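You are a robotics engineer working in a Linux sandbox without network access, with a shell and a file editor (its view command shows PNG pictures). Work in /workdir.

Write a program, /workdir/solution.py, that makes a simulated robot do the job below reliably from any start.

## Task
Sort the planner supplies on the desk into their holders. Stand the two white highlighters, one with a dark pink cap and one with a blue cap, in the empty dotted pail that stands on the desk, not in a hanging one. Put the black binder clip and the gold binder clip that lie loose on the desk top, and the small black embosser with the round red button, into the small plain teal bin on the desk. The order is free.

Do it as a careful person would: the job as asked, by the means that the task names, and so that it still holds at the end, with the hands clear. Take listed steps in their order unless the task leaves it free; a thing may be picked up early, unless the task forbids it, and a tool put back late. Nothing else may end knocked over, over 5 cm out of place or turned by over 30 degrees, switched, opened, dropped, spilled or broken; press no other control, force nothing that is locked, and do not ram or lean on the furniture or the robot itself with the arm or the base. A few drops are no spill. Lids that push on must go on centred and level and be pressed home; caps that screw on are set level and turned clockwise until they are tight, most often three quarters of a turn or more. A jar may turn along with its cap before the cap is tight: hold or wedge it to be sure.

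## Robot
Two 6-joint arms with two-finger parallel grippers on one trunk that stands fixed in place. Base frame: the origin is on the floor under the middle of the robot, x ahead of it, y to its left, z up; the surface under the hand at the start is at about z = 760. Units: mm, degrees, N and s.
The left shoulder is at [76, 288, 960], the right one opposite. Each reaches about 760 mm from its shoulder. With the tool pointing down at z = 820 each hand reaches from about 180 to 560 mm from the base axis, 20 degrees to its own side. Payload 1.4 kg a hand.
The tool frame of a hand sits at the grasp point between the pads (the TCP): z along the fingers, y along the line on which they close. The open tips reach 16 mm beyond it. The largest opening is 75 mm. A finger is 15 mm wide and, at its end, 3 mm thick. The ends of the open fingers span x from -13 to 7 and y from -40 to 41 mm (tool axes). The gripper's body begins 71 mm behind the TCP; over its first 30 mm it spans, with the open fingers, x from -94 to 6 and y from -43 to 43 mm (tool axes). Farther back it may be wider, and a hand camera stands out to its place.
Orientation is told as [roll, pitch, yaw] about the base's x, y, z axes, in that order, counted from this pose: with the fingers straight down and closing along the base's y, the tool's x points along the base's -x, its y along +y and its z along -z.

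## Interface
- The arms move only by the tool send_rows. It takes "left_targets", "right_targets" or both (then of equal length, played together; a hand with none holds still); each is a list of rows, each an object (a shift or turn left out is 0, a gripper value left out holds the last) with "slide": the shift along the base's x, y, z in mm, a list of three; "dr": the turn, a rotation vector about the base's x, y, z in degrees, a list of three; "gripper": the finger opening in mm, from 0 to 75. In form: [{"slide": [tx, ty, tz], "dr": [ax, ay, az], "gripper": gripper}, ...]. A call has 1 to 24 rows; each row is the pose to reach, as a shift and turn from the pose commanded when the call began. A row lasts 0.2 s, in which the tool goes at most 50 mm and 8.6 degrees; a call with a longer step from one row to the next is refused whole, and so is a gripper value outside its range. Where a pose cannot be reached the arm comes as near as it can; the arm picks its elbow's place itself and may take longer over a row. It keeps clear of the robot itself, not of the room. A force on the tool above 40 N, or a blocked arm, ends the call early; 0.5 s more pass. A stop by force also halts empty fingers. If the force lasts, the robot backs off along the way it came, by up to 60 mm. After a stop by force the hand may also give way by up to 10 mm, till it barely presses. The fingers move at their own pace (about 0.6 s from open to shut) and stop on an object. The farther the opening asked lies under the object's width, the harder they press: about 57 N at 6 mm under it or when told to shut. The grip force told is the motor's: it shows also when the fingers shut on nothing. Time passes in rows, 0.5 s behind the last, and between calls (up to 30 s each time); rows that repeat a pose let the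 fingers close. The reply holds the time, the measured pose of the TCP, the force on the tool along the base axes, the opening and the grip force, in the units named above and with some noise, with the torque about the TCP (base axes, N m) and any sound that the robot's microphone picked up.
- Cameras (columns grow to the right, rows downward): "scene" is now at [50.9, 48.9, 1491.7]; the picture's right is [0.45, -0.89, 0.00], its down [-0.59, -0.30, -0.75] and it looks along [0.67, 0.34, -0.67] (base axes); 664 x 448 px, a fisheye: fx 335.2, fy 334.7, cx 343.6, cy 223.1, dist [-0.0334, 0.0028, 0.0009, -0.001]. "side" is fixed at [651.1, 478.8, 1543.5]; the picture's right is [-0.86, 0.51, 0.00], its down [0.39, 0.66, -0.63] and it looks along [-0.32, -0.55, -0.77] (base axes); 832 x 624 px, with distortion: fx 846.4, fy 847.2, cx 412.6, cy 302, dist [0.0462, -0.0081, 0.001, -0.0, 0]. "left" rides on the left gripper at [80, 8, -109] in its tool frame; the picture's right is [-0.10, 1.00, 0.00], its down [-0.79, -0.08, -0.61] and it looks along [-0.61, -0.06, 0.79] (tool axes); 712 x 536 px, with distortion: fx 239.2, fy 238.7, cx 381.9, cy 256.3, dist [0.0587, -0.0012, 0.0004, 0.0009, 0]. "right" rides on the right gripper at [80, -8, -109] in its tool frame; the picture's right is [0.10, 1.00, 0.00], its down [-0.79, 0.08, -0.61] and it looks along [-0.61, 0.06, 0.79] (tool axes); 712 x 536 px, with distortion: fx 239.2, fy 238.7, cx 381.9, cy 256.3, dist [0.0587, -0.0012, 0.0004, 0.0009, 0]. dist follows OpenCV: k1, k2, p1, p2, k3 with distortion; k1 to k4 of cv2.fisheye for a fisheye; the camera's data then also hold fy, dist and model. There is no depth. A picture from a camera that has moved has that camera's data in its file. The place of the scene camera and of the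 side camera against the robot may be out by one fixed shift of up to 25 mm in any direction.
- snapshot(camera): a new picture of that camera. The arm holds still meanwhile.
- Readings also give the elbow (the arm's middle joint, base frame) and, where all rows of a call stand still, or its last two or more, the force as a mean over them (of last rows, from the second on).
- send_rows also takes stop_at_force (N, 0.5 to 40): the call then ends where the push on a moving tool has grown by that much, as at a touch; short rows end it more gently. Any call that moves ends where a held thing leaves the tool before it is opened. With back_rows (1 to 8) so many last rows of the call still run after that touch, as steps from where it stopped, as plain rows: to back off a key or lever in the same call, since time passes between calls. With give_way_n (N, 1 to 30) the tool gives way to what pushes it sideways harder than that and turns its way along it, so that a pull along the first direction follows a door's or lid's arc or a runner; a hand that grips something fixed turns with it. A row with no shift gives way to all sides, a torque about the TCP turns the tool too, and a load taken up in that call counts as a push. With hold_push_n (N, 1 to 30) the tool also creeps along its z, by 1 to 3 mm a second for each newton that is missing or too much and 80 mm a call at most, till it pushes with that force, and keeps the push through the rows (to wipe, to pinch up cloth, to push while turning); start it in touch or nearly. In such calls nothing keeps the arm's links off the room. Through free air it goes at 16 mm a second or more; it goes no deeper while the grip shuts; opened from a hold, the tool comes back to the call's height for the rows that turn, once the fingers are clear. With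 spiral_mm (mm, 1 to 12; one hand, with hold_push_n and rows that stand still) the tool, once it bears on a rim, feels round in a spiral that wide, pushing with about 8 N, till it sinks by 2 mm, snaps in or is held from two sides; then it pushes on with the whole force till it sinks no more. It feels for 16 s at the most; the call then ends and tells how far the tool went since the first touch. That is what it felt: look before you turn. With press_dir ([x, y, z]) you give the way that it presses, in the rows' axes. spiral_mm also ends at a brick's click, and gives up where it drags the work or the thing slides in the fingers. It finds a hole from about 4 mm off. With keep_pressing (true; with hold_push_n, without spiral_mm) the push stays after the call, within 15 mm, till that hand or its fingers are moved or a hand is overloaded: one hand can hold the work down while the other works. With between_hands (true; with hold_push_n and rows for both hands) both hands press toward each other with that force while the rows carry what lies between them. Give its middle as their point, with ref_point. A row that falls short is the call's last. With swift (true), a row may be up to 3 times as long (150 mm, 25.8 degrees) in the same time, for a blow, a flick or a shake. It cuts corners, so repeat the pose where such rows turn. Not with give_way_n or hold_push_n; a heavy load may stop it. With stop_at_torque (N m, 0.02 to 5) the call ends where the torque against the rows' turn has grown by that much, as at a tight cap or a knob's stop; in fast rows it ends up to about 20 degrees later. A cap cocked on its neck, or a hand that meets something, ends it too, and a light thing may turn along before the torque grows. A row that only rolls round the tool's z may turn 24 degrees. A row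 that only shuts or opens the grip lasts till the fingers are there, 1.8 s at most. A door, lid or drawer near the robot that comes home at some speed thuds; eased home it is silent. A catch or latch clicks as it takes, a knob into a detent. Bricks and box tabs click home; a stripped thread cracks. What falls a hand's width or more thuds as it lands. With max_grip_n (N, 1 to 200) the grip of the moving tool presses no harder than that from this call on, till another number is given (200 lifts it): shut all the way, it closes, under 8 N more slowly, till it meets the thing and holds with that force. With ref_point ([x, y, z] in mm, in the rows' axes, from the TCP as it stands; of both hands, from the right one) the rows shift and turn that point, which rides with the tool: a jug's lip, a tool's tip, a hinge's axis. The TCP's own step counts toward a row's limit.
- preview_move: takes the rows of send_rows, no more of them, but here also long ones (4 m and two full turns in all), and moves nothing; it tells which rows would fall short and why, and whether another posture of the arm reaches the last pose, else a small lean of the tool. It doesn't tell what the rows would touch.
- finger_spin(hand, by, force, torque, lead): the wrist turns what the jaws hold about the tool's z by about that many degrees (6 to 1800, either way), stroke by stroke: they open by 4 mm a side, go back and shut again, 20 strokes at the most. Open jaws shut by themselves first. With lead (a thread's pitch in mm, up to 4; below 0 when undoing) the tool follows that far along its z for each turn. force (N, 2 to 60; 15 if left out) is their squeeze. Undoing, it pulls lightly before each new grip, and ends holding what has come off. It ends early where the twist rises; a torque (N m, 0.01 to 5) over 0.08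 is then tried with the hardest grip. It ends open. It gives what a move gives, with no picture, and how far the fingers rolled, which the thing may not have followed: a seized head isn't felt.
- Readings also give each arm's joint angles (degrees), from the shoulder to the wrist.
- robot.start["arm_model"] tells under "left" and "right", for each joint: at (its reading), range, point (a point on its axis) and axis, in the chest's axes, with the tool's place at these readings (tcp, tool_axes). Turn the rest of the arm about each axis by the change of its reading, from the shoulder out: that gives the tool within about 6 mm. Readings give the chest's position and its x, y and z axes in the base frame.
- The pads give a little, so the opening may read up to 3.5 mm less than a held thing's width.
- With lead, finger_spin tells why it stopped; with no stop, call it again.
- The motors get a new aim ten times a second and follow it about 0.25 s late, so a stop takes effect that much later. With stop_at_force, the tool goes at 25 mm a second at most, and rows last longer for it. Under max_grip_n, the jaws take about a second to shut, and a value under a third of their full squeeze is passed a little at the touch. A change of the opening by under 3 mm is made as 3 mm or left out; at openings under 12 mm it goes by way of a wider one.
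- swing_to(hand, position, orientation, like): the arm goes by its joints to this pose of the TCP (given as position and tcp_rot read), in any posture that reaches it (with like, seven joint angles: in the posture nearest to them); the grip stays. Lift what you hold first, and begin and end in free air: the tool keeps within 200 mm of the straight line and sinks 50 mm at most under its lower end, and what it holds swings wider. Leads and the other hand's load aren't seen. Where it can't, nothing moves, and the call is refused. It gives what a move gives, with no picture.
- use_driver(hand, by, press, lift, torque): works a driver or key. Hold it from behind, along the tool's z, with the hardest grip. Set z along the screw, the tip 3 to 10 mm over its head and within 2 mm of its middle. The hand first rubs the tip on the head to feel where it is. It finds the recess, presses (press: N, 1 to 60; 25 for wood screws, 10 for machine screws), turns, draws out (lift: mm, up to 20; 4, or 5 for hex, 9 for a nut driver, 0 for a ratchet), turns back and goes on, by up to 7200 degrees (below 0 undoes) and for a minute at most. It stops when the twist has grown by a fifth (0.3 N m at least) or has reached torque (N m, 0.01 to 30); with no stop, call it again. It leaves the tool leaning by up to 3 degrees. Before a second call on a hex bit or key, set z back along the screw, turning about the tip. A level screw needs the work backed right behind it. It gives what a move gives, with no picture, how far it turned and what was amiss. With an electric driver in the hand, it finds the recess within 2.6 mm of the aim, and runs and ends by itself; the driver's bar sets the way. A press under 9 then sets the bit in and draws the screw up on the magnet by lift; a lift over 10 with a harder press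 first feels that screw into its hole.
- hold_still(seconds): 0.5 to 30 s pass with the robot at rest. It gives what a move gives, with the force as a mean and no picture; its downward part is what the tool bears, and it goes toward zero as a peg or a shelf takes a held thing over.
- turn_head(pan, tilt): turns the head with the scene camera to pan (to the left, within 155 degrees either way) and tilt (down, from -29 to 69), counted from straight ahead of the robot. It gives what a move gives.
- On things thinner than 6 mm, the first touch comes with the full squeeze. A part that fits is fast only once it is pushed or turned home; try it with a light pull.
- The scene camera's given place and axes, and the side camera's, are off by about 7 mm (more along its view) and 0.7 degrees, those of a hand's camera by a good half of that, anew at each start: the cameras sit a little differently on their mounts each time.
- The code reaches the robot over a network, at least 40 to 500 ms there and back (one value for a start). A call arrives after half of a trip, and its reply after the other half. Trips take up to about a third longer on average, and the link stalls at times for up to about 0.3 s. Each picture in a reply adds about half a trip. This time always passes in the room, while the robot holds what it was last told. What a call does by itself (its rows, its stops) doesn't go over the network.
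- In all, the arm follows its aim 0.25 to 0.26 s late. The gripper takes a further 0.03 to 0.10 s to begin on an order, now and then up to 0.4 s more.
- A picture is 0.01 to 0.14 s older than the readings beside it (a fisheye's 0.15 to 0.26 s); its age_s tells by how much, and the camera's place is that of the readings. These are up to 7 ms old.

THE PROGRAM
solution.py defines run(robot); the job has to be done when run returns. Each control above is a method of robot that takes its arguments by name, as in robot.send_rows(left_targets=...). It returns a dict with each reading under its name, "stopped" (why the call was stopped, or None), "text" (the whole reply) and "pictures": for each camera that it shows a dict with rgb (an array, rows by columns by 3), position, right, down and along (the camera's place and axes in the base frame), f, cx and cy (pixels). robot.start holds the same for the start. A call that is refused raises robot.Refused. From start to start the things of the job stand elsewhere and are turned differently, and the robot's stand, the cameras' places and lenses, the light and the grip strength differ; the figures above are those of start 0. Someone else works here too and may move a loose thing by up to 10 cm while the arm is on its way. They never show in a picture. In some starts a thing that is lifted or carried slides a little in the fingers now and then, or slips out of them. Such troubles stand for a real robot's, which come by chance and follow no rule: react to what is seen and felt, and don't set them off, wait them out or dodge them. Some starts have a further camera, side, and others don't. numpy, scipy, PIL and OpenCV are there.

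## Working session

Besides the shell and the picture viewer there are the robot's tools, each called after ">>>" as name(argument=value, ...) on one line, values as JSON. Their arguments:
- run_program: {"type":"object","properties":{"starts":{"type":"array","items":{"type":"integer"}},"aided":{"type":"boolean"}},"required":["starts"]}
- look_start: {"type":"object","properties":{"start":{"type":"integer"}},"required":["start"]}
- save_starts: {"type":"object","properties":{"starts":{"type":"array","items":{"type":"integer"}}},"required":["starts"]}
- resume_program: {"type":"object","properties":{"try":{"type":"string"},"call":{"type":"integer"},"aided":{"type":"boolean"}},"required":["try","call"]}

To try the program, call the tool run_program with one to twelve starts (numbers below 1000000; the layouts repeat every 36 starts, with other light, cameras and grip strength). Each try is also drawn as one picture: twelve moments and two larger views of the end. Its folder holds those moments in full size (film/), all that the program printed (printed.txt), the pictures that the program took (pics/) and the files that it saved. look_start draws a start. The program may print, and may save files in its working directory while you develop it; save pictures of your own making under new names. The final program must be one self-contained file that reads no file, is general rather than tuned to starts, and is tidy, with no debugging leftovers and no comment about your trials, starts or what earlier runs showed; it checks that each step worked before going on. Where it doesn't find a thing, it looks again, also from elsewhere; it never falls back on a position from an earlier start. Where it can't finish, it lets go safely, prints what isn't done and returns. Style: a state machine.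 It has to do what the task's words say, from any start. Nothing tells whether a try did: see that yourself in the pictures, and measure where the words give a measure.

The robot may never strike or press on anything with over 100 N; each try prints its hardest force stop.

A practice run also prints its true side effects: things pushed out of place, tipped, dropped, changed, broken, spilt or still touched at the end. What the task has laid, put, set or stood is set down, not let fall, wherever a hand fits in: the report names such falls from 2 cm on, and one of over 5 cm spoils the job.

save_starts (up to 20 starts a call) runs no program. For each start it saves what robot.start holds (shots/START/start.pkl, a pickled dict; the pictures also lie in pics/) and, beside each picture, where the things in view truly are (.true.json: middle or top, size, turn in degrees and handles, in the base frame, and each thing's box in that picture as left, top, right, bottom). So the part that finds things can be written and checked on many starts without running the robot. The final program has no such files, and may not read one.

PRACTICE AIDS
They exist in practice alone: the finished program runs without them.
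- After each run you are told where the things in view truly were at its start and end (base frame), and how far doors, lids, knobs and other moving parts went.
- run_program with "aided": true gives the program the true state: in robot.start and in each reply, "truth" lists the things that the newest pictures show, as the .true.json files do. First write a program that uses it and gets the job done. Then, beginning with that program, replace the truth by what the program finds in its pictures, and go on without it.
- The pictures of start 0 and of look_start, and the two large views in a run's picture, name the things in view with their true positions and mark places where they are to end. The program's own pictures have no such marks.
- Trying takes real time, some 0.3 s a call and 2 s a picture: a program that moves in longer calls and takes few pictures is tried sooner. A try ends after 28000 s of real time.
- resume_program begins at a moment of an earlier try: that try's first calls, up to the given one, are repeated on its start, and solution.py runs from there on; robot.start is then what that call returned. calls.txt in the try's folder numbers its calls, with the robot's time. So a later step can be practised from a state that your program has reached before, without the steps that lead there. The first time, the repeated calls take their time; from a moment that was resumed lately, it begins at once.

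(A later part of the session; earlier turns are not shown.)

```bash
cd /workdir && sed -n 1,135p runs/008_start16/dev.txt | cut -c1-260
```

```text
== ORIENT None left
    1 l t4 n18 at[ 115.9  618.5 1018.4] lag[-0.3 -0.2  0.9] F[2 2 2] g75.1
    2 r t9 n18 at[ 116.8 -618.4 1017. ] lag[ 0.6  0.3 -0.6] F[-1 -1  0] g75.1
  pic 4 scene:desk [330.54 153.82] -0.6 -1.8 bin 0.00/1.00 pail 0.00/0.78 blue 0.00/1.23 pink 0.00/1.28 embos 0.00/0.96 plant 0.00/1.05 tape 0.00/1.49 gold 0.00/1.18 black 0.00/1.08
== CALIBRATE None left
    5 l t16 n19 at[ 436.1  118.6 1027.8] lag[-0.1  1.1  2.2] F[-7  4 -5] g75.1
  pic 6 left: tips 0.44 bin 0.82 pail 1.20 blue 0.74 pink 1.19 embos 1.00 plant 1.02 black 1.03/1.02
== CALIBRATE None left
    7 l t20 n10 at[488.8 121.9 948.5] lag[-0.3 -1.3  6.1] F[ 3 -1  1] g75.1
  pic 8 left: tips 0.85 pail 1.10 blue 0.92 pink 1.13 embos 1.19 plant 1.01 gold 0.96/0.93 black 0.97/0.97
== CALIBRATE None left
    9 l t23 n11 at[383.1 159.1 932.3] lag[ 1.5 -0.8 -0. ] F[2 0 1] g75.1
  pic 10 left: tips 0.48 bin 0.84 pail 1.33 blue 0.62/0.62 pink 1.10 embos 1.03 plant 1.08 gold 0.59/0.55 black 0.88/0.85
== CALIBRATE None left
    11 l t27 n12 at[477.   74.8 940.8] lag[-0.4  1.6  3. ] F[-10   7  -3] g75.1
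  pic 12 left: tips 0.44 bin 0.97 pail 0.53/0.60 pink 1.16 embos 1.11 plant 1.07 tape 0.31
== CALIBRATE None left
    13 l t33 n21 at[ 114.5  632.9 1033.8] lag[-0.2  0.3 -0. ] F[3 1 3] g75.1
    14 r t38 n20 at[ 427.1  -81.1 1021.7] lag[-1.3  0.7  3.2] F[-2 -2 -1] g75.1
  pic 15 right: tips 0.82 bin 1.01 pail 0.90 pink 1.26 embos 1.17 plant 1.30 gold 1.19/1.18 black 1.00/0.98
== CALIBRATE None left
    16 r t41 n10 at[467.7 -27.5 939.1] lag[ 0.2 -0.8  5.5] F[-2 -3  1] g75.1
  pic 17 right: tips 0.64 pail 1.09 blue 0.38/0.70 pink 1.11 embos 1.10 plant 1.14
== CALIBRATE None left
    18 r t45 n12 at[ 379.3 -124.6  925.6] lag[ 0.3  0.5 -1.6] F[4 3 1] g75.1
  pic 19 right: tips 0.45 bin 1.02 pail 1.42 pink 1.06 embos 1.27 plant 1.15 gold 0.92/0.96 black 0.85/0.87
== CALIBRATE None left
    20 r t48 n9 at[ 475.5  -93.7 1006. ] lag[-1.3 -0.1  2.6] F[-7 -3 -4] g75.1
  pic 21 right: tips 0.72 bin 0.99 pail 0.35/0.45 pink 1.27 embos 1.07 plant 1.21 gold 0.76/0.74 black 1.05/1.03
== CALIBRATE None left
== SURVEY None left
    22 r t54 n23 at[ 110.7 -619.2 1029.4] lag[ 0.  -1.5 -0.3] F[ 2 -2  1] g75.1
  pic 23 scene: bin 1.06 pail 1.00 blue 0.87 pink 1.28 embos 1.00 plant 1.22 tape 1.40 gold 1.10/1.09 black 0.93/0.92desk [327.38 141.56] -0.1 -1.82
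== CHOOSE None left errands gold clip bin [3.3, 0.6, 24.7, 7.0]
== APPROACH gold clip left
    24 l t61 n20 at[371.1  88.9 854.2] lag[-0.5  1.6  2.3] F[-3  3  1] g52.2
  pic 25 left: tips 0.92 bin 0.57/0.55 pail 1.06 blue 0.70/0.60(13) pink 1.14 tape 0.93 gold 1.05/1.02 black 1.10/1.09 cost 0.02 0.01 [ 0.    0.   -0.    0.    9.22 -0.01 28.  ]
    26 l t64 n4 at[368.4  88.  836.5] lag[-0.6  3.4  2.1] F[-3  3  0] g52.2 err[-0.3  1.9 -0.4]
    27 l t65 n5 at[371.4  82.7 812.3] lag[2.6 0.1 3.8] F[ 4 -3 -1] g52.2 err[ 3.  -3.3  1.6]
  pic 28 left: tips 0.89 bin 0.63/0.62 pail 1.20 blue 0.83 pink 1.02 tape 0.99 gold 1.05/0.98 black 1.08/1.09 cost 0.01 0.01 [ 0.    0.   -0.    0.    9.22 -0.01 28.  ]
    29 l t68 n5 at[368.1  85.8 787. ] lag[ 2.8 -0.4  4.8] F[-4  1  3] g52.2 err[-0.1 -0.3  1. ]
    30 l t69 n4 at[367.4  85.  777.2] lag[ 2.3 -1.6  5.1] F[-1  1  2] g52.2 err[-0.7 -1.   0.3]
  pic 31 left: tips 0.68 bin 0.67/0.69 pail 1.11 tape 0.96 gold 0.93/0.77 black 1.02/1.01 cost 0.01 0.01 [ 0.    0.   -0.    0.    9.22 -0.01 28.  ]
== GRIP gold clip left
    32 l t72 n2 at[367.7  84.  776.8] lag[ 3.2 -2.2  5.1] F[0 0 2] g24.4
== LIFT gold clip left
    33 l t74 n7 at[363.6  88.4 839.4] lag[-3.1  0.7 -6.8] F[-1 -1 -3] g24.4 err[ -5.3   2.3 -12.5]
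  pic 34 left: held:gold 1.04>1.14 [ 0.1 -1.2  0.6 -0.4  2.9 -0.6] bin 0.79 pail 1.05 blue 0.73 pink 0.98 tape 0.93 black 1.14/1.14
== CARRY gold clip left cost 0.55 [-0.33  0.15  0.2   9.37  6.57  8.59  0.    0.  ]
    35 l t78 n12 at[468.9 237.8 878.3] lag[-0.4 -3.  -3.6] F[ 5 -1  0] g24.4
== LOWER gold clip left
  pic 36 left: held:gold 0.86>1.01 [-4.4  1.5  6.3  0.3 -1.5  1.6] bin 0.90 pail 1.06 blue 0.92 pink 1.11 tape 0.82 black 0.76/0.76 cost 0.55 0.46 [-0.36  0.17  0.15 10.91  3.73  7.46  0.    0.  ]
    37 l t80 n4 at[466.  242.5 888.1] lag[-1.4 -1.1 -2. ] F[-4  1 -1] g24.4 err[-1.1  1.9  1.6]
    38 l t81 n4 at[469.  241.6 874.2] lag[ 0.4 -0.2  3.7] F[-2  1  0] g24.4 err[1.9 0.9 5.7]
    39 l t83 n6 at[466.9 241.6 837.4] lag[0.7 0.7 4.1] F[-4  1  2] g24.4 err[-0.2  1.   0.4]
  pic 40 left: held:gold 0.91>0.98 [ 6.2  1.5 -8.6  0.7  1.6 -1.4] bin 0.83 pail 1.24 blue 0.51/0.55 pink 0.98 tape 0.69/0.60 black 0.79/0.80 cost 0.46 1.81 [-0.36  0.17  0.15 10.91  3.73  7.46  0.    0.  ]
    41 l t85 n4 at[469.  238.3 827.2] lag[-3.3  2.5  2.3] F[-5  2  0] g24.4 err[-4.1  1.9 -2. ]
    42 l t87 n5 at[478.7 234.3 802.8] lag[2.6 0.3 5.8] F[ 1 -1  2] g24.4 err[ 5.6 -2.2  3.3]
    43 l t88 n4 at[472.8 236.  788. ] lag[ 2.6 -0.2  5.1] F[-2  1  1] g24.4 err[-0.3 -0.4 -0.7]
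  pic 44 left: held:gold 0.11>0.35 [ 4.3 -0.5 -8.8 -0.4 -6.8 -0.2] bin 0.68/0.64 pail 1.31 pink 0.75 tape 0.44/0.57 black 0.67/0.81 cost 1.81 1.8 [-0.36  0.17  0.15 10.91  3.73  7.46  0.    0.  ]
== RELEASE gold clip left
    45 l t90 n2 at[472.4 236.1 788.2] lag[2.6 0.  5.1] F[-1  0  1] g33.3
    46 l t93 n9 at[462.9 240.3 873.4] lag[-2.9  0.  -7.6] F[ 0 -1 -2] g33.3 err[ -4.2  -0.3 -13.1]
== VERIFY gold clip left
    47 l t95 n7 at[522.  231.1 907.1] lag[ 0.1 -0.1  2.3] F[0 1 1] g75.1
  pic 48 left: tips 0.83 bin 1.00 pail 0.78 pink 1.05 embos 1.15 plant 1.11 tape 1.02 inside:gold 1.02
== SURVEY gold clip left
    49 l t100 n18 at[ 115.2  629.  1035.5] lag[ 1.3 -1.9  1.2] F[0 4 2] g75.1
  pic 50 scene: bin 0.99 pail 1.04 blue 0.85 pink 1.25 embos 1.01 plant 1.16 tape 1.53 black 0.65/0.86desk [328.   142.43] -0.2 -1.82
== CHOOSE gold clip left errands black clip bin [2.1, 2.1, 8.0, 24.8]
== APPROACH black clip left
    51 l t108 n22 at[397.7  25.5 846.7] lag[-0.5  2.4  0. ] F[-3  3  0] g48.1
  pic 52 left: tips 0.81 blue 1.01 pink 0.87 embos 1.04 plant 1.27 black 1.07/1.06 cost 0.77 0.62 [ 0.   -0.44  0.    0.    9.17 -0.28 25.22]
    53 l t110 n4 at[396.9  17.4 848.9] lag[-0.9  2.6  0.8] F[-4  1  1] g48.1 err[-0.5  0.2  0.7]
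    54 l t112 n4 at[398.8  12.  835.8] lag[1.2 1.4 3. ] F[-2  2  1] g48.1 err[ 1.9 -1.1  2. ]
    55 l t113 n5 at[397.4   5.6 809.4] lag[3.  0.8 4. ] F[0 1 3] g48.1 err[ 1.5 -0.4  0.9]
  pic 56 left: tips 0.73 blue 1.00 embos 1.09(19) black 1.20/1.15 cost 0.62 0.62 [ 0.   -0.44  0.    0.    9.17 -0.28 25.22]
    57 l t115 n5 at[393.8  -0.4 785.6] lag[2.2 0.4 5. ] F[0 1 2] g48.1 err[-1.2 -0.2  0.9]
    58 l t117 n4 at[394.   -1.7 777.5] lag[1.7 1.4 6.6] F[-2  3  3] g48.1 err[-0.7  1.1  1.5]
    59 l t118 n4 at[394.2  -2.  777.4] lag[1.3 2.1 8. ] F[-2  4  5] g47.7 err[-0.5  0.8  1.4]
    60 l t120 n4 at[394.2  -2.1 777.4] lag[0.9 2.7 9.5] F[-4  5  5] g47.7 err[-0.5  0.7  1.4]
  pic 61 left: tips 0.65 blue 0.90 embos 0.75 black 0.40/0.50
  pic 62 scene: bin 0.72 pail 1.06 blue 1.16 embos 0.89 plant 0.91 black 0.56/0.58 cost 0.62 0.61 [ 0.   -0.44  0.    0.    9.17 -0.28 25.22]
== GRIP black clip left
    63 l t123 n2 at[395.8  -4.3 778.6] lag[1.7 1.4 9.4] F[-1  3  4] g24.4
== LIFT black clip left
    64 l t125 n7 at[391.6  15.3 830.9] lag[-5.4  0.2 -7.9] F[-1  0 -3] g24.4 err[ -5.8  -1.9 -17.3]
  pic 65 left: held:black 0.83>0.98 [ -3.4  -1.9   5.8   2.7 -11.8  -1.5] pail 0.75 blue 0.91 pink 0.99 embos 1.14(14) plant 0.83
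== CARRY black clip left cost 1.07 [  1.25   0.01   0.34 -15.96  -2.01  15.42   0.     0.  ]
    66 l t129 n12 at[463.1 203.1 906.4] lag[-2.6 -1.2 -0.8] F[-2 -1 -1] g24.4
== LOWER black clip left
  pic 67 left: held:black 0.98>0.99 [ 1.2  0.7  0.7 -0.7 11.   1.1] bin 0.87 plant 1.08 cost 1.07 1.2 [  1.29   0.04   0.39 -15.75   0.12  17.64   0.     0.  ]
    68 l t131 n4 at[465.8 206.7 909.5] lag[-2.1  0.7  1.2] F[-5  3 -1] g24.4 err[0.4 2.  2. ]
    69 l t132 n4 at[468.2 203.9 893.3] lag[ 0.8 -0.1  5. ] F[0 1 2] g24.4 err[ 2.8 -0.8  3.7]
    70 l t134 n5 at[466.2 204.8 858.1] lag[ 2.  -0.2  5. ] F[ 3 -1  2] g24.4 err[0.8 0.1 0.1]
  pic 71 left: held:black 0.93>1.02 [-2.3 -0.3  2.9 -0.  -1.1  0.4] bin 0.86 plant 1.12 cost 1.2 1.24 [  1.29   0.04   0.39 -15.75   0.12  17.64   0.     0.  ]
    72 l t136 n4 at[462.3 203.7 856. ] lag[0.6 1.4 1. ] F[-3  1  0] g24.4 err[-1.4  1.6 -4.1]
    73 l t138 n5 at[466.  201.5 834.7] lag[3.  0.8 5.4] F[1 0 2] g24.4 err[ 2.3 -0.6  4.3]
    74 l t139 n4 at[462.8 200.6 820. ] lag[ 2.4 -0.7  5.8] F[-4  2  2] g24.4 err[-0.9 -1.4  0.5]
    75 l t141 n4 at[461.7 202.6 815.5] lag[ 0.5 -0.1  1.9] F[ 0 -1  1] g24.4 err[-2.   0.6 -4. ]
    76 l t142 n4 at[462.  201.8 816.2] lag[-1.2 -0.4 -1.5] F[ 0  0 -1] g24.4 err[-1.7 -0.2 -3.4]
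  pic 77 left: held:black 0.73>0.84 [-1.7 -0.2 -0.3 -1.  -6.7 -0.7] bin 0.84 pink 0.98 plant 1.07 cost 1.24 1.24 [  1.29   0.04   0.39 -15.75   0.12  17.64   0.     0.  ]
    78 l t144 n4 at[461.7 201.1 816.9] lag[-2.3 -0.2 -4.9] F[ 2 -1 -2] g24.4 err[-1.1  0.2 -3.5]
    79 l t146 n4 at[462.8 201.2 819.3] lag[-2.2  0.  -6. ] F[ 5 -1 -2] g24.4 err[-0.   0.3 -1.1]
== RELEASE black clip left
    80 l t148 n2 at[463.  202.  819.3] lag[-2.   0.8 -6. ] F[ 0 -1  0] g33.3
    81 l t150 n8 at[465.7 203.2 904.9] lag[-0.4 -1.1 -8.5] F[ 0  0 -2] g33.3 err[ 0.3 -1.6 -2.6]
== VERIFY black clip left
    82 l t153 n13 at[487.2 207.1 934.3] lag[-2.8 -0.3  2.2] F[-7  1 -1] g75.1
  pic 83 left: tips 0.72 bin 0.86 pail 1.04 blue 0.90 pink 1.12 embos 0.86 plant 1.19 tape 0.87 inside:black 0.68
== SURVEY black clip left
    84 l t158 n18 at[ 115.9  628.4 1031.6] lag[-0.8 -0.9 -0.6] F[2 3 3] g75.1
  pic 85 scene: bin 1.01 pail 0.99 blue 0.76 pink 1.21 embos 0.97 plant 1.18 tape 1.62desk [327.25 141.77] -0.1 -1.82
== CHOOSE black clip left errands blue highlighter pail [3.9, 39.0, 1.0, 1.7]
== APPROACH blue highlighter right
    86 r t165 n18 at[ 406.2 -187.   852.7] lag[-0.4 -0.4  1.9] F[-4 -2  0] g28.9
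  pic 87 right: tips 0.94 pail 0.88(13) blue 0.83 cost 0.66 0.48 [ 0.    0.25  0.05 49.27 10.    0.14 18.34]
    88 r t167 n4 at[ 409.2 -186.4  851.9] lag[-0.4  0.1  1.5] F[-4 -3  0] g28.9 err[-0.1  0.5 -0.5]
    89 r t169 n4 at[ 412.7 -186.9  840.6] lag[1.7 1.9 4.7] F[0 0 2] g28.9 err[2.  1.7 3.1]
    90 r t170 n5 at[ 413.5 -190.4  812.7] lag[2.7 3.3 5.8] F[0 1 2] g28.9 err[0.4 1.3 1.2]
  pic 91 right: tips 0.95 blue 0.68/0.86
    92 r t173 n5 at[ 403.5 -191.6  839.7] lag[-3.7 -1.5 -6.8] F[ 1  0 -2] g28.9 err[ -5.7  -4.6 -12.6]
== CHOOSE blue highlighter right errands blue highlighter pail [35.7, 0.5, 0.2, 0.1]
== APPROACH blue highlighter right
    93 r t177 n6 at[ 393.2 -132.6  853.1] lag[-1.9 -0.4  1.6] F[-4  0  0] g38.1
  pic 94 right: tips 0.98 pail 1.05 blue 0.78 cost 0.01 0.0 [  0.    -0.05  -0.   -54.34  10.    -0.    27.69]
    95 r t178 n4 at[ 393.4 -118.5  852.5] lag[ 0.2 -0.4  2.3] F[ 0 -1  0] g38.1 err[1.9 0.  0.5]
    96 r t180 n4 at[ 393.8 -117.5  839.7] lag[2.6 0.6 5. ] F[0 0 2] g38.1 err[2.3 1.  2.7]
    97 r t182 n5 at[ 390.4 -119.1  810.8] lag[1.9 0.1 4.9] F[-1  1  2] g38.1 err[-1.1 -0.6  0. ]
  pic 98 right: tips 1.00 pail 1.15 blue 0.83 cost 0.0 0.0 [  0.    -0.05  -0.   -54.34  10.    -0.    27.69]
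    99 r t184 n5 at[ 392.  -118.7  786.4] lag[2.8 0.  5.3] F[0 0 2] g38.1 err[ 0.5 -0.3  0.3]
    100 r t185 n4 at[ 390.7 -118.6  776.7] lag[ 2.2 -0.1  4.9] F[-1 -1  1] g38.1 err[-0.8 -0.2 -0.4]
  pic 101 right: tips 0.93 pail 1.17 blue 0.79 cost 0.0 0.0 [  0.    -0.05  -0.   -54.34  10.    -0.    27.69]
== GRIP blue highlighter right
```

View /workdir/runs/008_start16/film.png

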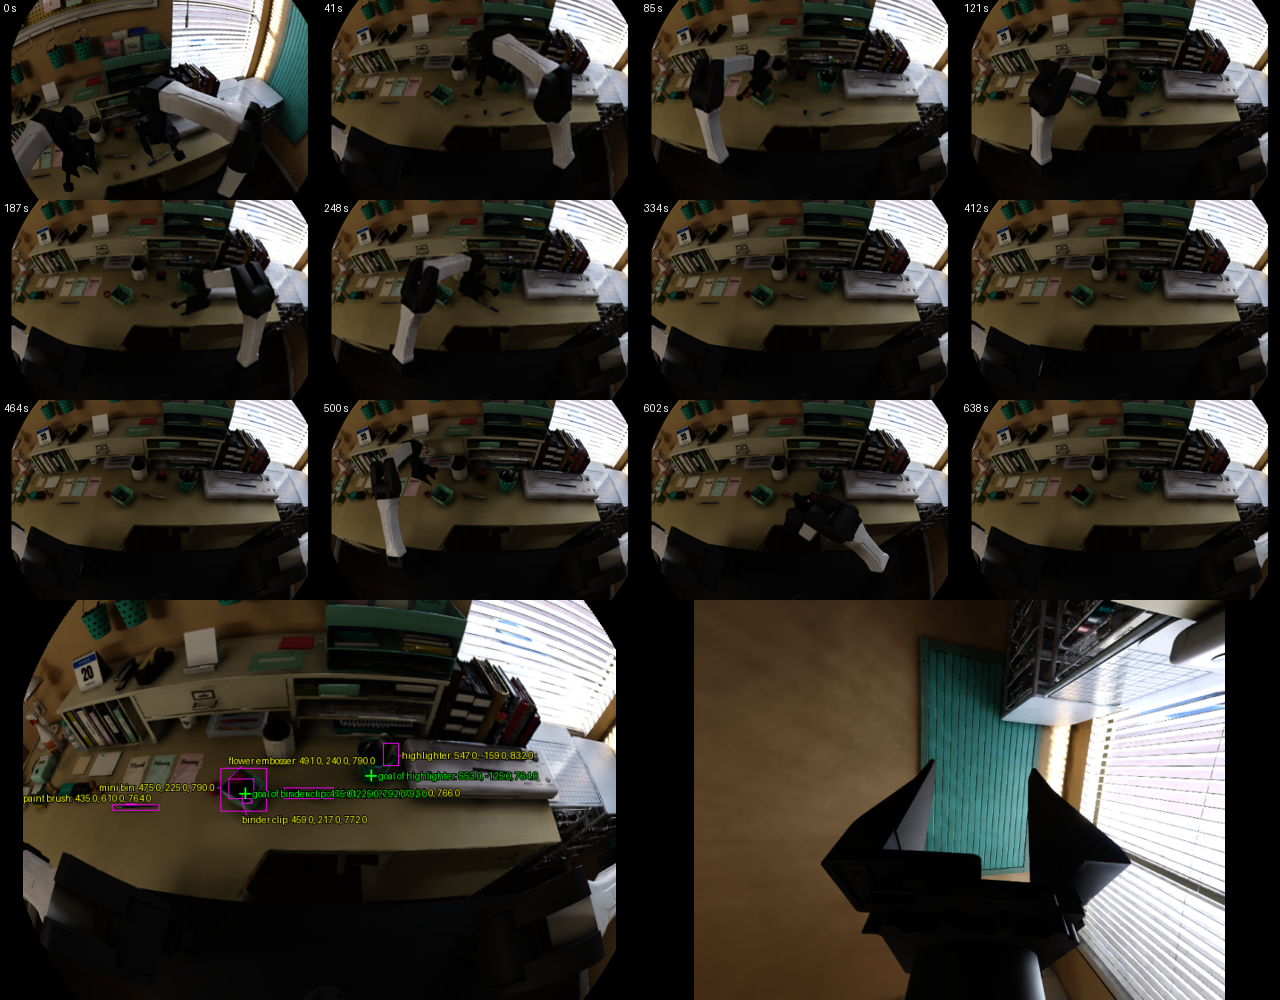

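```bash
cd /workdir && sed -n 136,282p runs/008_start16/dev.txt | cut -c1-230
```

```text
    102 r t187 n2 at[ 391.1 -119.5  776. ] lag[ 2.2 -0.4  4.7] F[-2  0  2] g11.8
== LIFT blue highlighter right
    103 r t190 n7 at[ 387.3 -120.7  840.3] lag[-3.  -3.1 -6.8] F[ 0  0 -2] g11.8 err[ -4.2  -2.3 -11.7]
  pic 104 right: held:blue 0.58>0.61 [ 6.9  0.7  0.3  2.3 15.8 -0.5] pail 1.15
== CARRY blue highlighter right cost 0.16 [ -0.96   0.21  -0.21   5.42 -14.01   7.62   5.12 -29.49]
    105 r t195 n20 at[ 516.2 -167.8 1030.3] lag[-0.8 -2.8 -0.7] F[-5 -4  1] g11.8
== LOWER blue highlighter right
  pic 106 right: held:blue 0.47>0.33 [-1.5  0.  -1.5 -1.2  5.8  2. ]
  pic 107 scene: bin 0.99 pink 1.27 embos 0.98 plant 1.18 tape 1.58 cost 0.16 0.16 [ -0.92   0.2   -0.22   6.23 -13.55   7.59   2.89 -27.99]
    108 r t198 n5 at[ 521.1 -158.3 1009.4] lag[-0.4 -2.3  4.7] F[-1 -1  3] g11.8 err[0.  0.3 5.2]
    109 r t200 n7 at[ 525.4 -151.   954.7] lag[-0.1 -3.   2.5] F[ 0 -2  2] g11.8 err[-0.3 -1.1 -2.3]
  pic 110 right: held:blue 0.50>0.55 [ -2.9  -5.1 -30.4  -0.6  17.8  -5.8]
    111 r t202 n7 at[ 517.2 -159.7 1020.9] lag[-2.   0.5 -8. ] F[-1  0 -4] g11.8 err[ -1.2   3.8 -10.3]
== CARRY blue highlighter right cost 0.06 [   0.87    0.      0.     60.   -233.79    1.      0.      0.  ]
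    112 r t208 n21 at[390.3 -36.5 842.7] lag[-0.3 -1.4  1.8] F[-4  0  0] g11.8
== LOWER blue highlighter right
  pic 113 right: held:blue 0.70>0.69 [-3.3  0.5  2.6  1.   6.2  0.9] bin 0.72 pink 0.99 embos 0.99(17) plant 0.97 cost 0.06 0.05 [   0.5     0.      0.     60.24 -240.93    1.      0.      0.  ]
    114 r t210 n6 at[407.7 -52.5 840.6] lag[-2.4  0.2 -4.5] F[2 1 0] g11.8 err[-1.9  1.6 -6.5]
    115 r t212 n4 at[410.4 -53.3 837.6] lag[-1.5  1.  -1.9] F[3 2 0] g11.8 err[0.9 0.7 2.5]
    116 r t213 n4 at[412.2 -53.8 820.4] lag[1.1 1.3 4.3] F[0 0 2] g11.8 err[2.6 0.2 6.3]
  pic 117 right: held:blue 0.72>0.64 [ 0.   0.  -5.3  2.8  2.8 -2.1] bin 0.48/0.44 pail 1.04 pink 0.63/0.75 embos 1.10 plant 0.92 cost 0.05 0.06 [   0.5     0.      0.     60.24 -240.93    1.      0.      0.  ]
    118 r t215 n4 at[410.4 -53.  813. ] lag[1.1 0.6 4.7] F[-3  0  2] g11.8 err[-0.3 -0.7  0.4]
    119 r t217 n4 at[410.  -52.1 796.6] lag[0.8 1.  8.5] F[-2 -1  6] g11.8 err[-0.7  0.3  3.9]
    120 r t218 n4 at[411.4 -48.5 793.2] lag[ 1.8  5.  16.3] F[-5 -4  9] g11.8 err[0.7 3.8 7.6]
    121 r t220 n4 at[412.9 -46.8 790.9] lag[ 4.5 10.8 21.6] F[-2 -2  9] g11.8 err[2.3 5.5 5.3]
    122 r t221 n4 at[414.4 -46.8 789.8] lag[ 8.7 16.6 25.7] F[-3 -2  9] g11.8 err[3.8 5.5 4.2]
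  pic 123 right: held:blue 0.60>0.74 [ -1.9   0.3 -11.1  -1.    8.8   1.7] bin 0.26 pail 0.73 pink 0.77 embos 1.03 plant 0.62/0.62 cost 0.06 0.05 [   0.5     0.      0.     60.24 -240.93    1.      0.      0.  ]
    124 r t223 n4 at[415.4 -42.  786.1] lag[12.9 23.9 27.2] F[0 2 9] g11.8 err[4.  7.8 1.5]
    125 r t225 n4 at[415.9 -44.2 786.4] lag[18.1 29.5 28.5] F[2 4 4] g11.8 err[4.5 5.6 1.9]
    126 r t226 n4 at[415.6 -50.9 785.9] lag[23.2 28.5 29. ] F[2 4 5] g11.8 err[ 4.2 -1.1  1.3]
== RELEASE blue highlighter right
    127 r t228 n2 at[410.3 -61.1 778.1] lag[17.8 18.3 21.2] F[0 3 4] g20.4
    128 r t230 n7 at[390.3 -75.5 821.1] lag[-2.8 -1.8 -6.9] F[-1 -1 -3] g20.7 err[-19.2 -21.4 -26. ]
== SURVEY blue highlighter right
    129 r t235 n22 at[ 113.7 -619.8 1030.7] lag[ 0.6 -2.5  0.3] F[ 0 -1  2] g20.7
  pic 130 scene: bin 1.00 pail 0.93 blue 0.64/1.17 embos 0.98 plant 1.19 tape 1.54desk [328.52 142.74] -0.1 -1.84
== CHOOSE blue highlighter right errands blue highlighter pail [0.1, 0.4, 0.7, 32.9]
== APPROACH blue highlighter left
    131 l t243 n23 at[457.7  34.3 854.7] lag[0.6 0.9 3.1] F[0 1 1] g38.9
  pic 132 left: tips 0.86 blue 0.84(19) embos 1.07 cost 0.0 0.0 [ 0.    0.   -0.   47.39 10.    0.02 27.89]
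    133 l t245 n4 at[455.3  27.8 851.2] lag[0.9 1.  3. ] F[ 3 -2  1] g38.9 err[ 0.2  0.2 -0.3]
    134 l t247 n4 at[455.8  26.7 838.3] lag[ 1.4 -0.3  4.8] F[-6  4  1] g38.9 err[ 0.4 -1.2  1.8]
    135 l t248 n5 at[456.1  26.7 813.5] lag[ 2.2 -2.2  8. ] F[0 0 1] g38.9 err[ 0.5 -1.8  3.2]
  pic 136 left: tips 0.82 blue 0.85 embos 1.08 cost 0.0 0.0 [ 0.    0.   -0.   47.39 10.    0.02 27.89]
    137 l t251 n5 at[454.2  29.1 783.1] lag[ 0.5 -2.2  5.7] F[-2  1  2] g38.9 err[-2.2  0.2 -2.4]
    138 l t252 n4 at[458.3  27.8 778.7] lag[ 2.6 -3.6  7.9] F[0 0 1] g38.9 err[ 1.9 -1.3  2.2]
    139 l t254 n4 at[457.3  28.9 775.6] lag[ 3.5 -3.9  6.9] F[0 0 2] g38.9 err[ 0.8 -0.2 -0.9]
  pic 140 left: tips 0.34 blue 0.77 embos 1.00 cost 0.0 0.0 [ 0.    0.   -0.   47.39 10.    0.02 27.89]
== GRIP blue highlighter left
    141 l t256 n2 at[455.3  28.  774.6] lag[ 1.7 -3.6  6.4] F[-2  0  2] g11.8
== LIFT blue highlighter left
    142 l t258 n7 at[451.1  31.3 835.5] lag[-3.2  0.5 -9.2] F[-2  1 -2] g11.8 err[ -4.    3.6 -16. ]
  pic 143 left: held:blue 0.92>0.93 [ 1.4  0.1 -6.   0.9 -1.1 -0.2] embos 1.14
== CARRY blue highlighter left cost 0.29 [  0.15   0.09   0.02   1.47 -24.52   9.52  -9.93 -12.8 ]
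    144 l t265 n24 at[ 516.6 -144.4 1028.9] lag[-2.  -1.   5.7] F[ 1 -2  2] g11.8
== LOWER blue highlighter left
  pic 145 left: held:blue 0.53>0.63 [-0.8  0.7 -1.7 -1.1 -4.2 -0.1]
  pic 146 scene: plant 0.96 cost 0.29 0.31 [  0.17   0.09   0.03   0.77 -24.64   9.5  -10.36 -12.48]
    147 l t267 n4 at[ 522.  -144.8 1020. ] lag[-1.9  0.1  3. ] F[-4  4 -1] g11.8 err[ 0.2  1.1 -2.8]
    148 l t269 n5 at[ 524.7 -147.3  998.3] lag[-2.1 -2.4  5.8] F[ 0 -1  4] g11.8 err[-0.2 -2.4  2.6]
    149 l t271 n7 at[ 531.2 -143.2  949.6] lag[-0.8 -2.9  6.9] F[-1 -1  2] g11.8 err[ 0.9 -0.1  1.1]
  pic 150 left: held:blue 0.38>0.46 [-8.4  0.1 -6.9 -0.7 -4.8 -0.6]
    151 l t273 n7 at[ 525.6 -141.6  999. ] lag[  2.1   2.3 -16.6] F[ 0  1 -4] g11.8 err[  3.7   4.3 -23.8]
== CARRY blue highlighter left cost 0.85 [  0.22   0.05   0.09  -2.09 -24.32  10.   -18.   -18.5 ]
    152 l t278 n17 at[ 516.3 -148.1 1016.2] lag[-2.6 -0.9  1.3] F[-4  5  0] g11.8
== LOWER blue highlighter left
  pic 153 left: held:blue 0.59>0.83 [ 9.   0.8 -6.4 -2.7 -5.7 -0.8]
  pic 154 scene: plant 0.94 cost 0.85 0.68 [  0.15   0.09   0.12  -5.48 -28.16   9.7  -13.27 -13.11]
    155 l t280 n4 at[ 527.1 -150.4 1023. ] lag[-2.2 -0.2  2.6] F[-5  4 -1] g11.8 err[0.4 0.8 1.2]
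    156 l t282 n5 at[ 531.3 -151.3 1000. ] lag[-1.3 -1.   8. ] F[0 0 3] g11.8 err[ 0.9 -0.7  5.2]
    157 l t284 n7 at[ 536.6 -149.9  947.3] lag[-0.8 -2.3  7.6] F[ 1 -1  2] g11.8 err[-0.2 -0.5 -0.2]
  pic 158 left: held:blue 0.52>0.67 [ -8.1  -0.2  -5.7   5.7 -11.4   1.2]
    159 l t286 n7 at[ 529.8 -149.1  997.2] lag[  1.5   0.8 -16.7] F[ 0  1 -3] g11.8 err[  3.1   2.2 -24.6]
== CARRY blue highlighter left cost 1.32 [  0.24   0.01   0.29  -8.   -28.06   9.27 -26.96  -9.9 ]
    160 l t291 n18 at[ 519.8 -141.5  994.8] lag[ -3.2  -2.  -16.7] F[ 0 -1 -1] g11.8
== LOWER blue highlighter left
  pic 161 left: held:blue 0.74>0.67 [ 7.5  0.5 -2.7  0.6 -6.3 -1. ]
  pic 162 scene: plant 0.57/0.24 cost 1.32 2.41 [ -0.     0.06   0.28  -4.68 -30.85   9.19 -24.54 -10.59]
    163 l t294 n4 at[ 528.5 -150.8 1026. ] lag[-1.  -1.2 -6. ] F[-4  4 -2] g11.8 err[ 2.   1.2 11. ]
    164 l t295 n4 at[ 527.  -151.5 1024.7] lag[-0.7 -0.6  3.8] F[-3  2 -1] g11.8 err[0.4 0.5 9.7]
    165 l t296 n4 at[ 526.9 -151.7 1018.9] lag[-0.3 -0.4  7.8] F[-3  2  0] g11.8 err[0.3 0.2 4. ]
    166 l t298 n5 at[ 530.6 -153.8  988. ] lag[-1.1 -0.8  8. ] F[ 0 -2  2] g11.8 err[-1.  -0.1  0.1]
    167 l t300 n7 at[ 540.4 -157.3  941.1] lag[-0.5 -1.9  8.5] F[ 3 -3  1] g11.8 err[-0.  -0.5  0.4]
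  pic 168 left: held:blue 0.60>0.87 [-9.2 -0.4  1.5 -2.4 10.9  1.1] cost 2.41 7.52 [ -0.     0.06   0.28  -4.68 -30.85   9.19 -24.54 -10.59]
    169 l t302 n4 at[ 532.1 -147.3  922.8] lag[-1.3 -0.8 -5.6] F[ 3 -4  0] g11.8 err[ -1.3   1.5 -13.7]
    170 l t304 n4 at[ 533.1 -148.   927.5] lag[ -1.5  -0.  -14.6] F[ 3 -3 -2] g11.8 err[-0.3  0.9 -9. ]
    171 l t305 n4 at[ 533.2 -148.9  936. ] lag[ -1.6  -0.3 -15.1] F[ 1 -1 -3] g11.8 err[-0.2 -0.  -0.5]
    172 l t307 n6 at[ 540.6 -151.7  907.1] lag[-3.5  0.6 -0.1] F[-4  4  1] g11.8 err[-1.2  0.1 15.1]
    173 l t309 n5 at[ 545.8 -152.9  875.8] lag[-2.3  0.2  0.2] F[-3  3  2] g11.8 err[ 1.  -0.1  0. ]
  pic 174 left: held:blue 0.02>0.03 [  5.3  -1.8 -12.5  -1.4  21.6  -1. ] pail 0.67/0.66 cost 7.52 7.58 [ -0.     0.06   0.28  -4.68 -30.85   9.19 -24.54 -10.59]
    175 l t311 n4 at[ 546.2 -153.8  879. ] lag[-0.7 -0.9  3.6] F[-4  3  1] g11.8 err[ 1.5 -1.   3.3]
    176 l t312 n4 at[ 546.3 -153.6  879. ] lag[ 1.  -1.8  6.9] F[-1  0  2] g11.8 err[ 1.6 -0.8  3.3]
    177 l t314 n4 at[ 545.8 -154.   878.9] lag[ 2.2 -3.1 10.2] F[ 1 -1  1] g11.8 err[ 1.1 -1.2  3.2]
== RELEASE blue highlighter left
    178 l t315 n2 at[ 545.8 -153.9  878.6] lag[ 2.2 -3.   9.9] F[ 0 -1  1] g20.7
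    179 l t318 n11 at[ 526.5 -149.1  991.1] lag[  1.3   0.4 -13.9] F[ 0  1 -3] g20.7 err[ -0.1   2.9 -23.9]
== VERIFY blue highlighter left
    180 l t320 n7 at[ 457.6  -88.4 1004.9] lag[-1.   0.3  1.7] F[-7  6 -5] g75.1
  pic 181 left: tips 0.61 pail 1.04 embos 0.97 inside:blue 0.22
    182 l t323 n7 at[ 438.9 -129.8  999.4] lag[0.7 1.  9.6] F[1 0 2] g75.1
  pic 183 left: tips 0.36 pail 1.00 embos 1.06 plant 0.95 inside:blue 0.09
    184 l t326 n11 at[ 489.6  -53.9 1004.7] lag[-0.1 -1.5 -9.3] F[-2  1 -2] g75.1
  pic 185 left: tips 0.63 pail 1.08 inside:blue 0.19
    186 l t330 n14 at[ 516.1  410.7 1064.2] lag[ 0.8 -2.1 -4.2] F[4 0 1] g75.1
    187 l t334 n14 at[ 116.3  627.9 1031.1] lag[-0.7 -1.5 -0.8] F[1 0 2] g75.1
  pic 188 scene: inside:blue 0.42 blue 0.00/0.44
== SURVEY blue highlighter left
  pic 189 scene: bin 1.00 pail 0.91 embos 1.06 plant 1.20 tape 1.59desk [328.82 143.26] -0.1 -1.85
== CHOOSE blue highlighter left errands pink highlighter pail [5.2, 2.3, 51.0, 5.3]
== APPROACH pink highlighter left
    190 l t342 n17 at[537.9 293.1 851.7] lag[-0.4  1.   3.2] F[-4  0  1] g31.8
  pic 191 left: tips 0.79 bin 0.88 plant 0.76 tape 0.98
  pic 192 scene: bin 1.00 pail 0.92 embos 0.99 plant 1.15 tape 1.59 cost 0.78 0.75 [  0.    -0.12  -0.06 -56.    10.    -0.38  21.43]
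    193 l t344 n4 at[539.5 291.2 835.8] lag[1.3 2.7 5.6] F[-1  0  1] g31.8 err[1.6 1.8 2.3]
    194 l t346 n5 at[535.7 280.6 808.7] lag[1.8 3.4 5.2] F[-6  0  1] g31.8 err[ 0.   0.7 -0.4]
  pic 195 left: tips 0.70 bin 0.64/0.56 tape 0.90 cost 0.75 0.75 [  0.    -0.12  -0.06 -56.    10.    -0.38  21.43]
    196 l t348 n5 at[534.9 269.4 788.4] lag[3.6 1.7 7.4] F[0 1 1] g31.8 err[ 1.4 -1.7  2.2]
    197 l t349 n4 at[532.2 267.8 777.4] lag[3.4 1.7 7.1] F[0 0 2] g31.8 err[-0.5  0.  -0.4]
  pic 198 left: tips 0.12 bin 0.55/0.52 cost 0.75 0.75 [  0.    -0.12  -0.06 -56.    10.    -0.38  21.43]
== GRIP pink highlighter left
    199 l t351 n2 at[531.5 268.2 775.7] lag[2.4 1.9 5.5] F[1 0 2] g0.0
!! grip: the fingers missed the pink highlighter
== RECOVER pink highlighter left
    200 l t353 n2 at[543.7 264.1 777.6] lag[14.8 -2.2  7.2] F[2 0 1] g32.9
    201 l t355 n7 at[523.9 293.2 832.7] lag[-1.8 -3.1 -7.8] F[-7 -2 -2] g32.9 err[-15.4  -1.6 -14.7]
== CALIBRATE pink highlighter left
== SURVEY pink highlighter left
    202 l t359 n17 at[ 117.1  630.9 1033.1] lag[ 2.4 -0.1  0.3] F[2 2 1] g32.9
  pic 203 scene: bin 1.00 pail 0.89 embos 0.99 plant 1.20 tape 1.55desk [328.71 143.21] -0.2 -1.81
== CHOOSE pink highlighter left errands pink highlighter pail [6.0, 1.8, 51.4, 6.2]
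== APPROACH pink highlighter left
    204 l t367 n18 at[536.6 293.4 854. ] lag[-0.2  1.8  4.9] F[-10  -1  -1] g32.9
  pic 205 left: tips 0.78 bin 0.84 plant 0.75 tape 1.00
  pic 206 scene: bin 0.96 pail 0.88 embos 0.93 plant 1.12 tape 1.61 cost 0.75 0.71 [  0.    -0.11  -0.06 -56.    10.    -0.35  22.76]
    207 l t369 n4 at[539.4 287.1 834.9] lag[1.8 1.1 5.9] F[4 2 2] g32.9 err[ 1.6 -0.8  0.9]
    208 l t371 n5 at[534.3 279.2 808.1] lag[0.9 1.2 4.6] F[-6  0  0] g32.9 err[-1.2  0.1 -1.3]
  pic 209 left: tips 0.72 bin 0.54/0.56 tape 0.95 cost 0.71 0.71 [  0.    -0.11  -0.06 -56.    10.    -0.35  22.76]
    210 l t373 n4 at[533.7 270.8 786.2] lag[1.4 1.2 4.7] F[5 1 1] g32.9 err[0.2 0.  0.1]
    211 l t374 n4 at[533.3 267.7 779.3] lag[2.1 1.1 6.3] F[0 0 1] g32.9 err[ 0.5 -0.1  1.6]
    212 l t376 n4 at[532.2 267.7 776.9] lag[1.6 1.1 5.6] F[-7  0  1] g32.9 err[-0.6 -0.1 -0.8]
  pic 213 left: tips 0.07 bin 0.56/0.52 cost 0.71 0.71 [  0.    -0.11  -0.06 -56.    10.    -0.35  22.76]
== GRIP pink highlighter left
    214 l t378 n2 at[531.9 267.8 776.7] lag[1.1 1.2 5.3] F[-5  0  2] g0.0
!! grip: the fingers missed the pink highlighter
== RECOVER pink highlighter left
    215 l t379 n2 at[535.8 267.1 777.1] lag[5.1 0.5 5.7] F[-5  1  1] g34.0
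    216 l t381 n7 at[532.  288.  832.2] lag[-2.8 -4.2 -9.8] F[-1 -1 -3] g34.0 err[ -7.   -4.8 -15.9]
```

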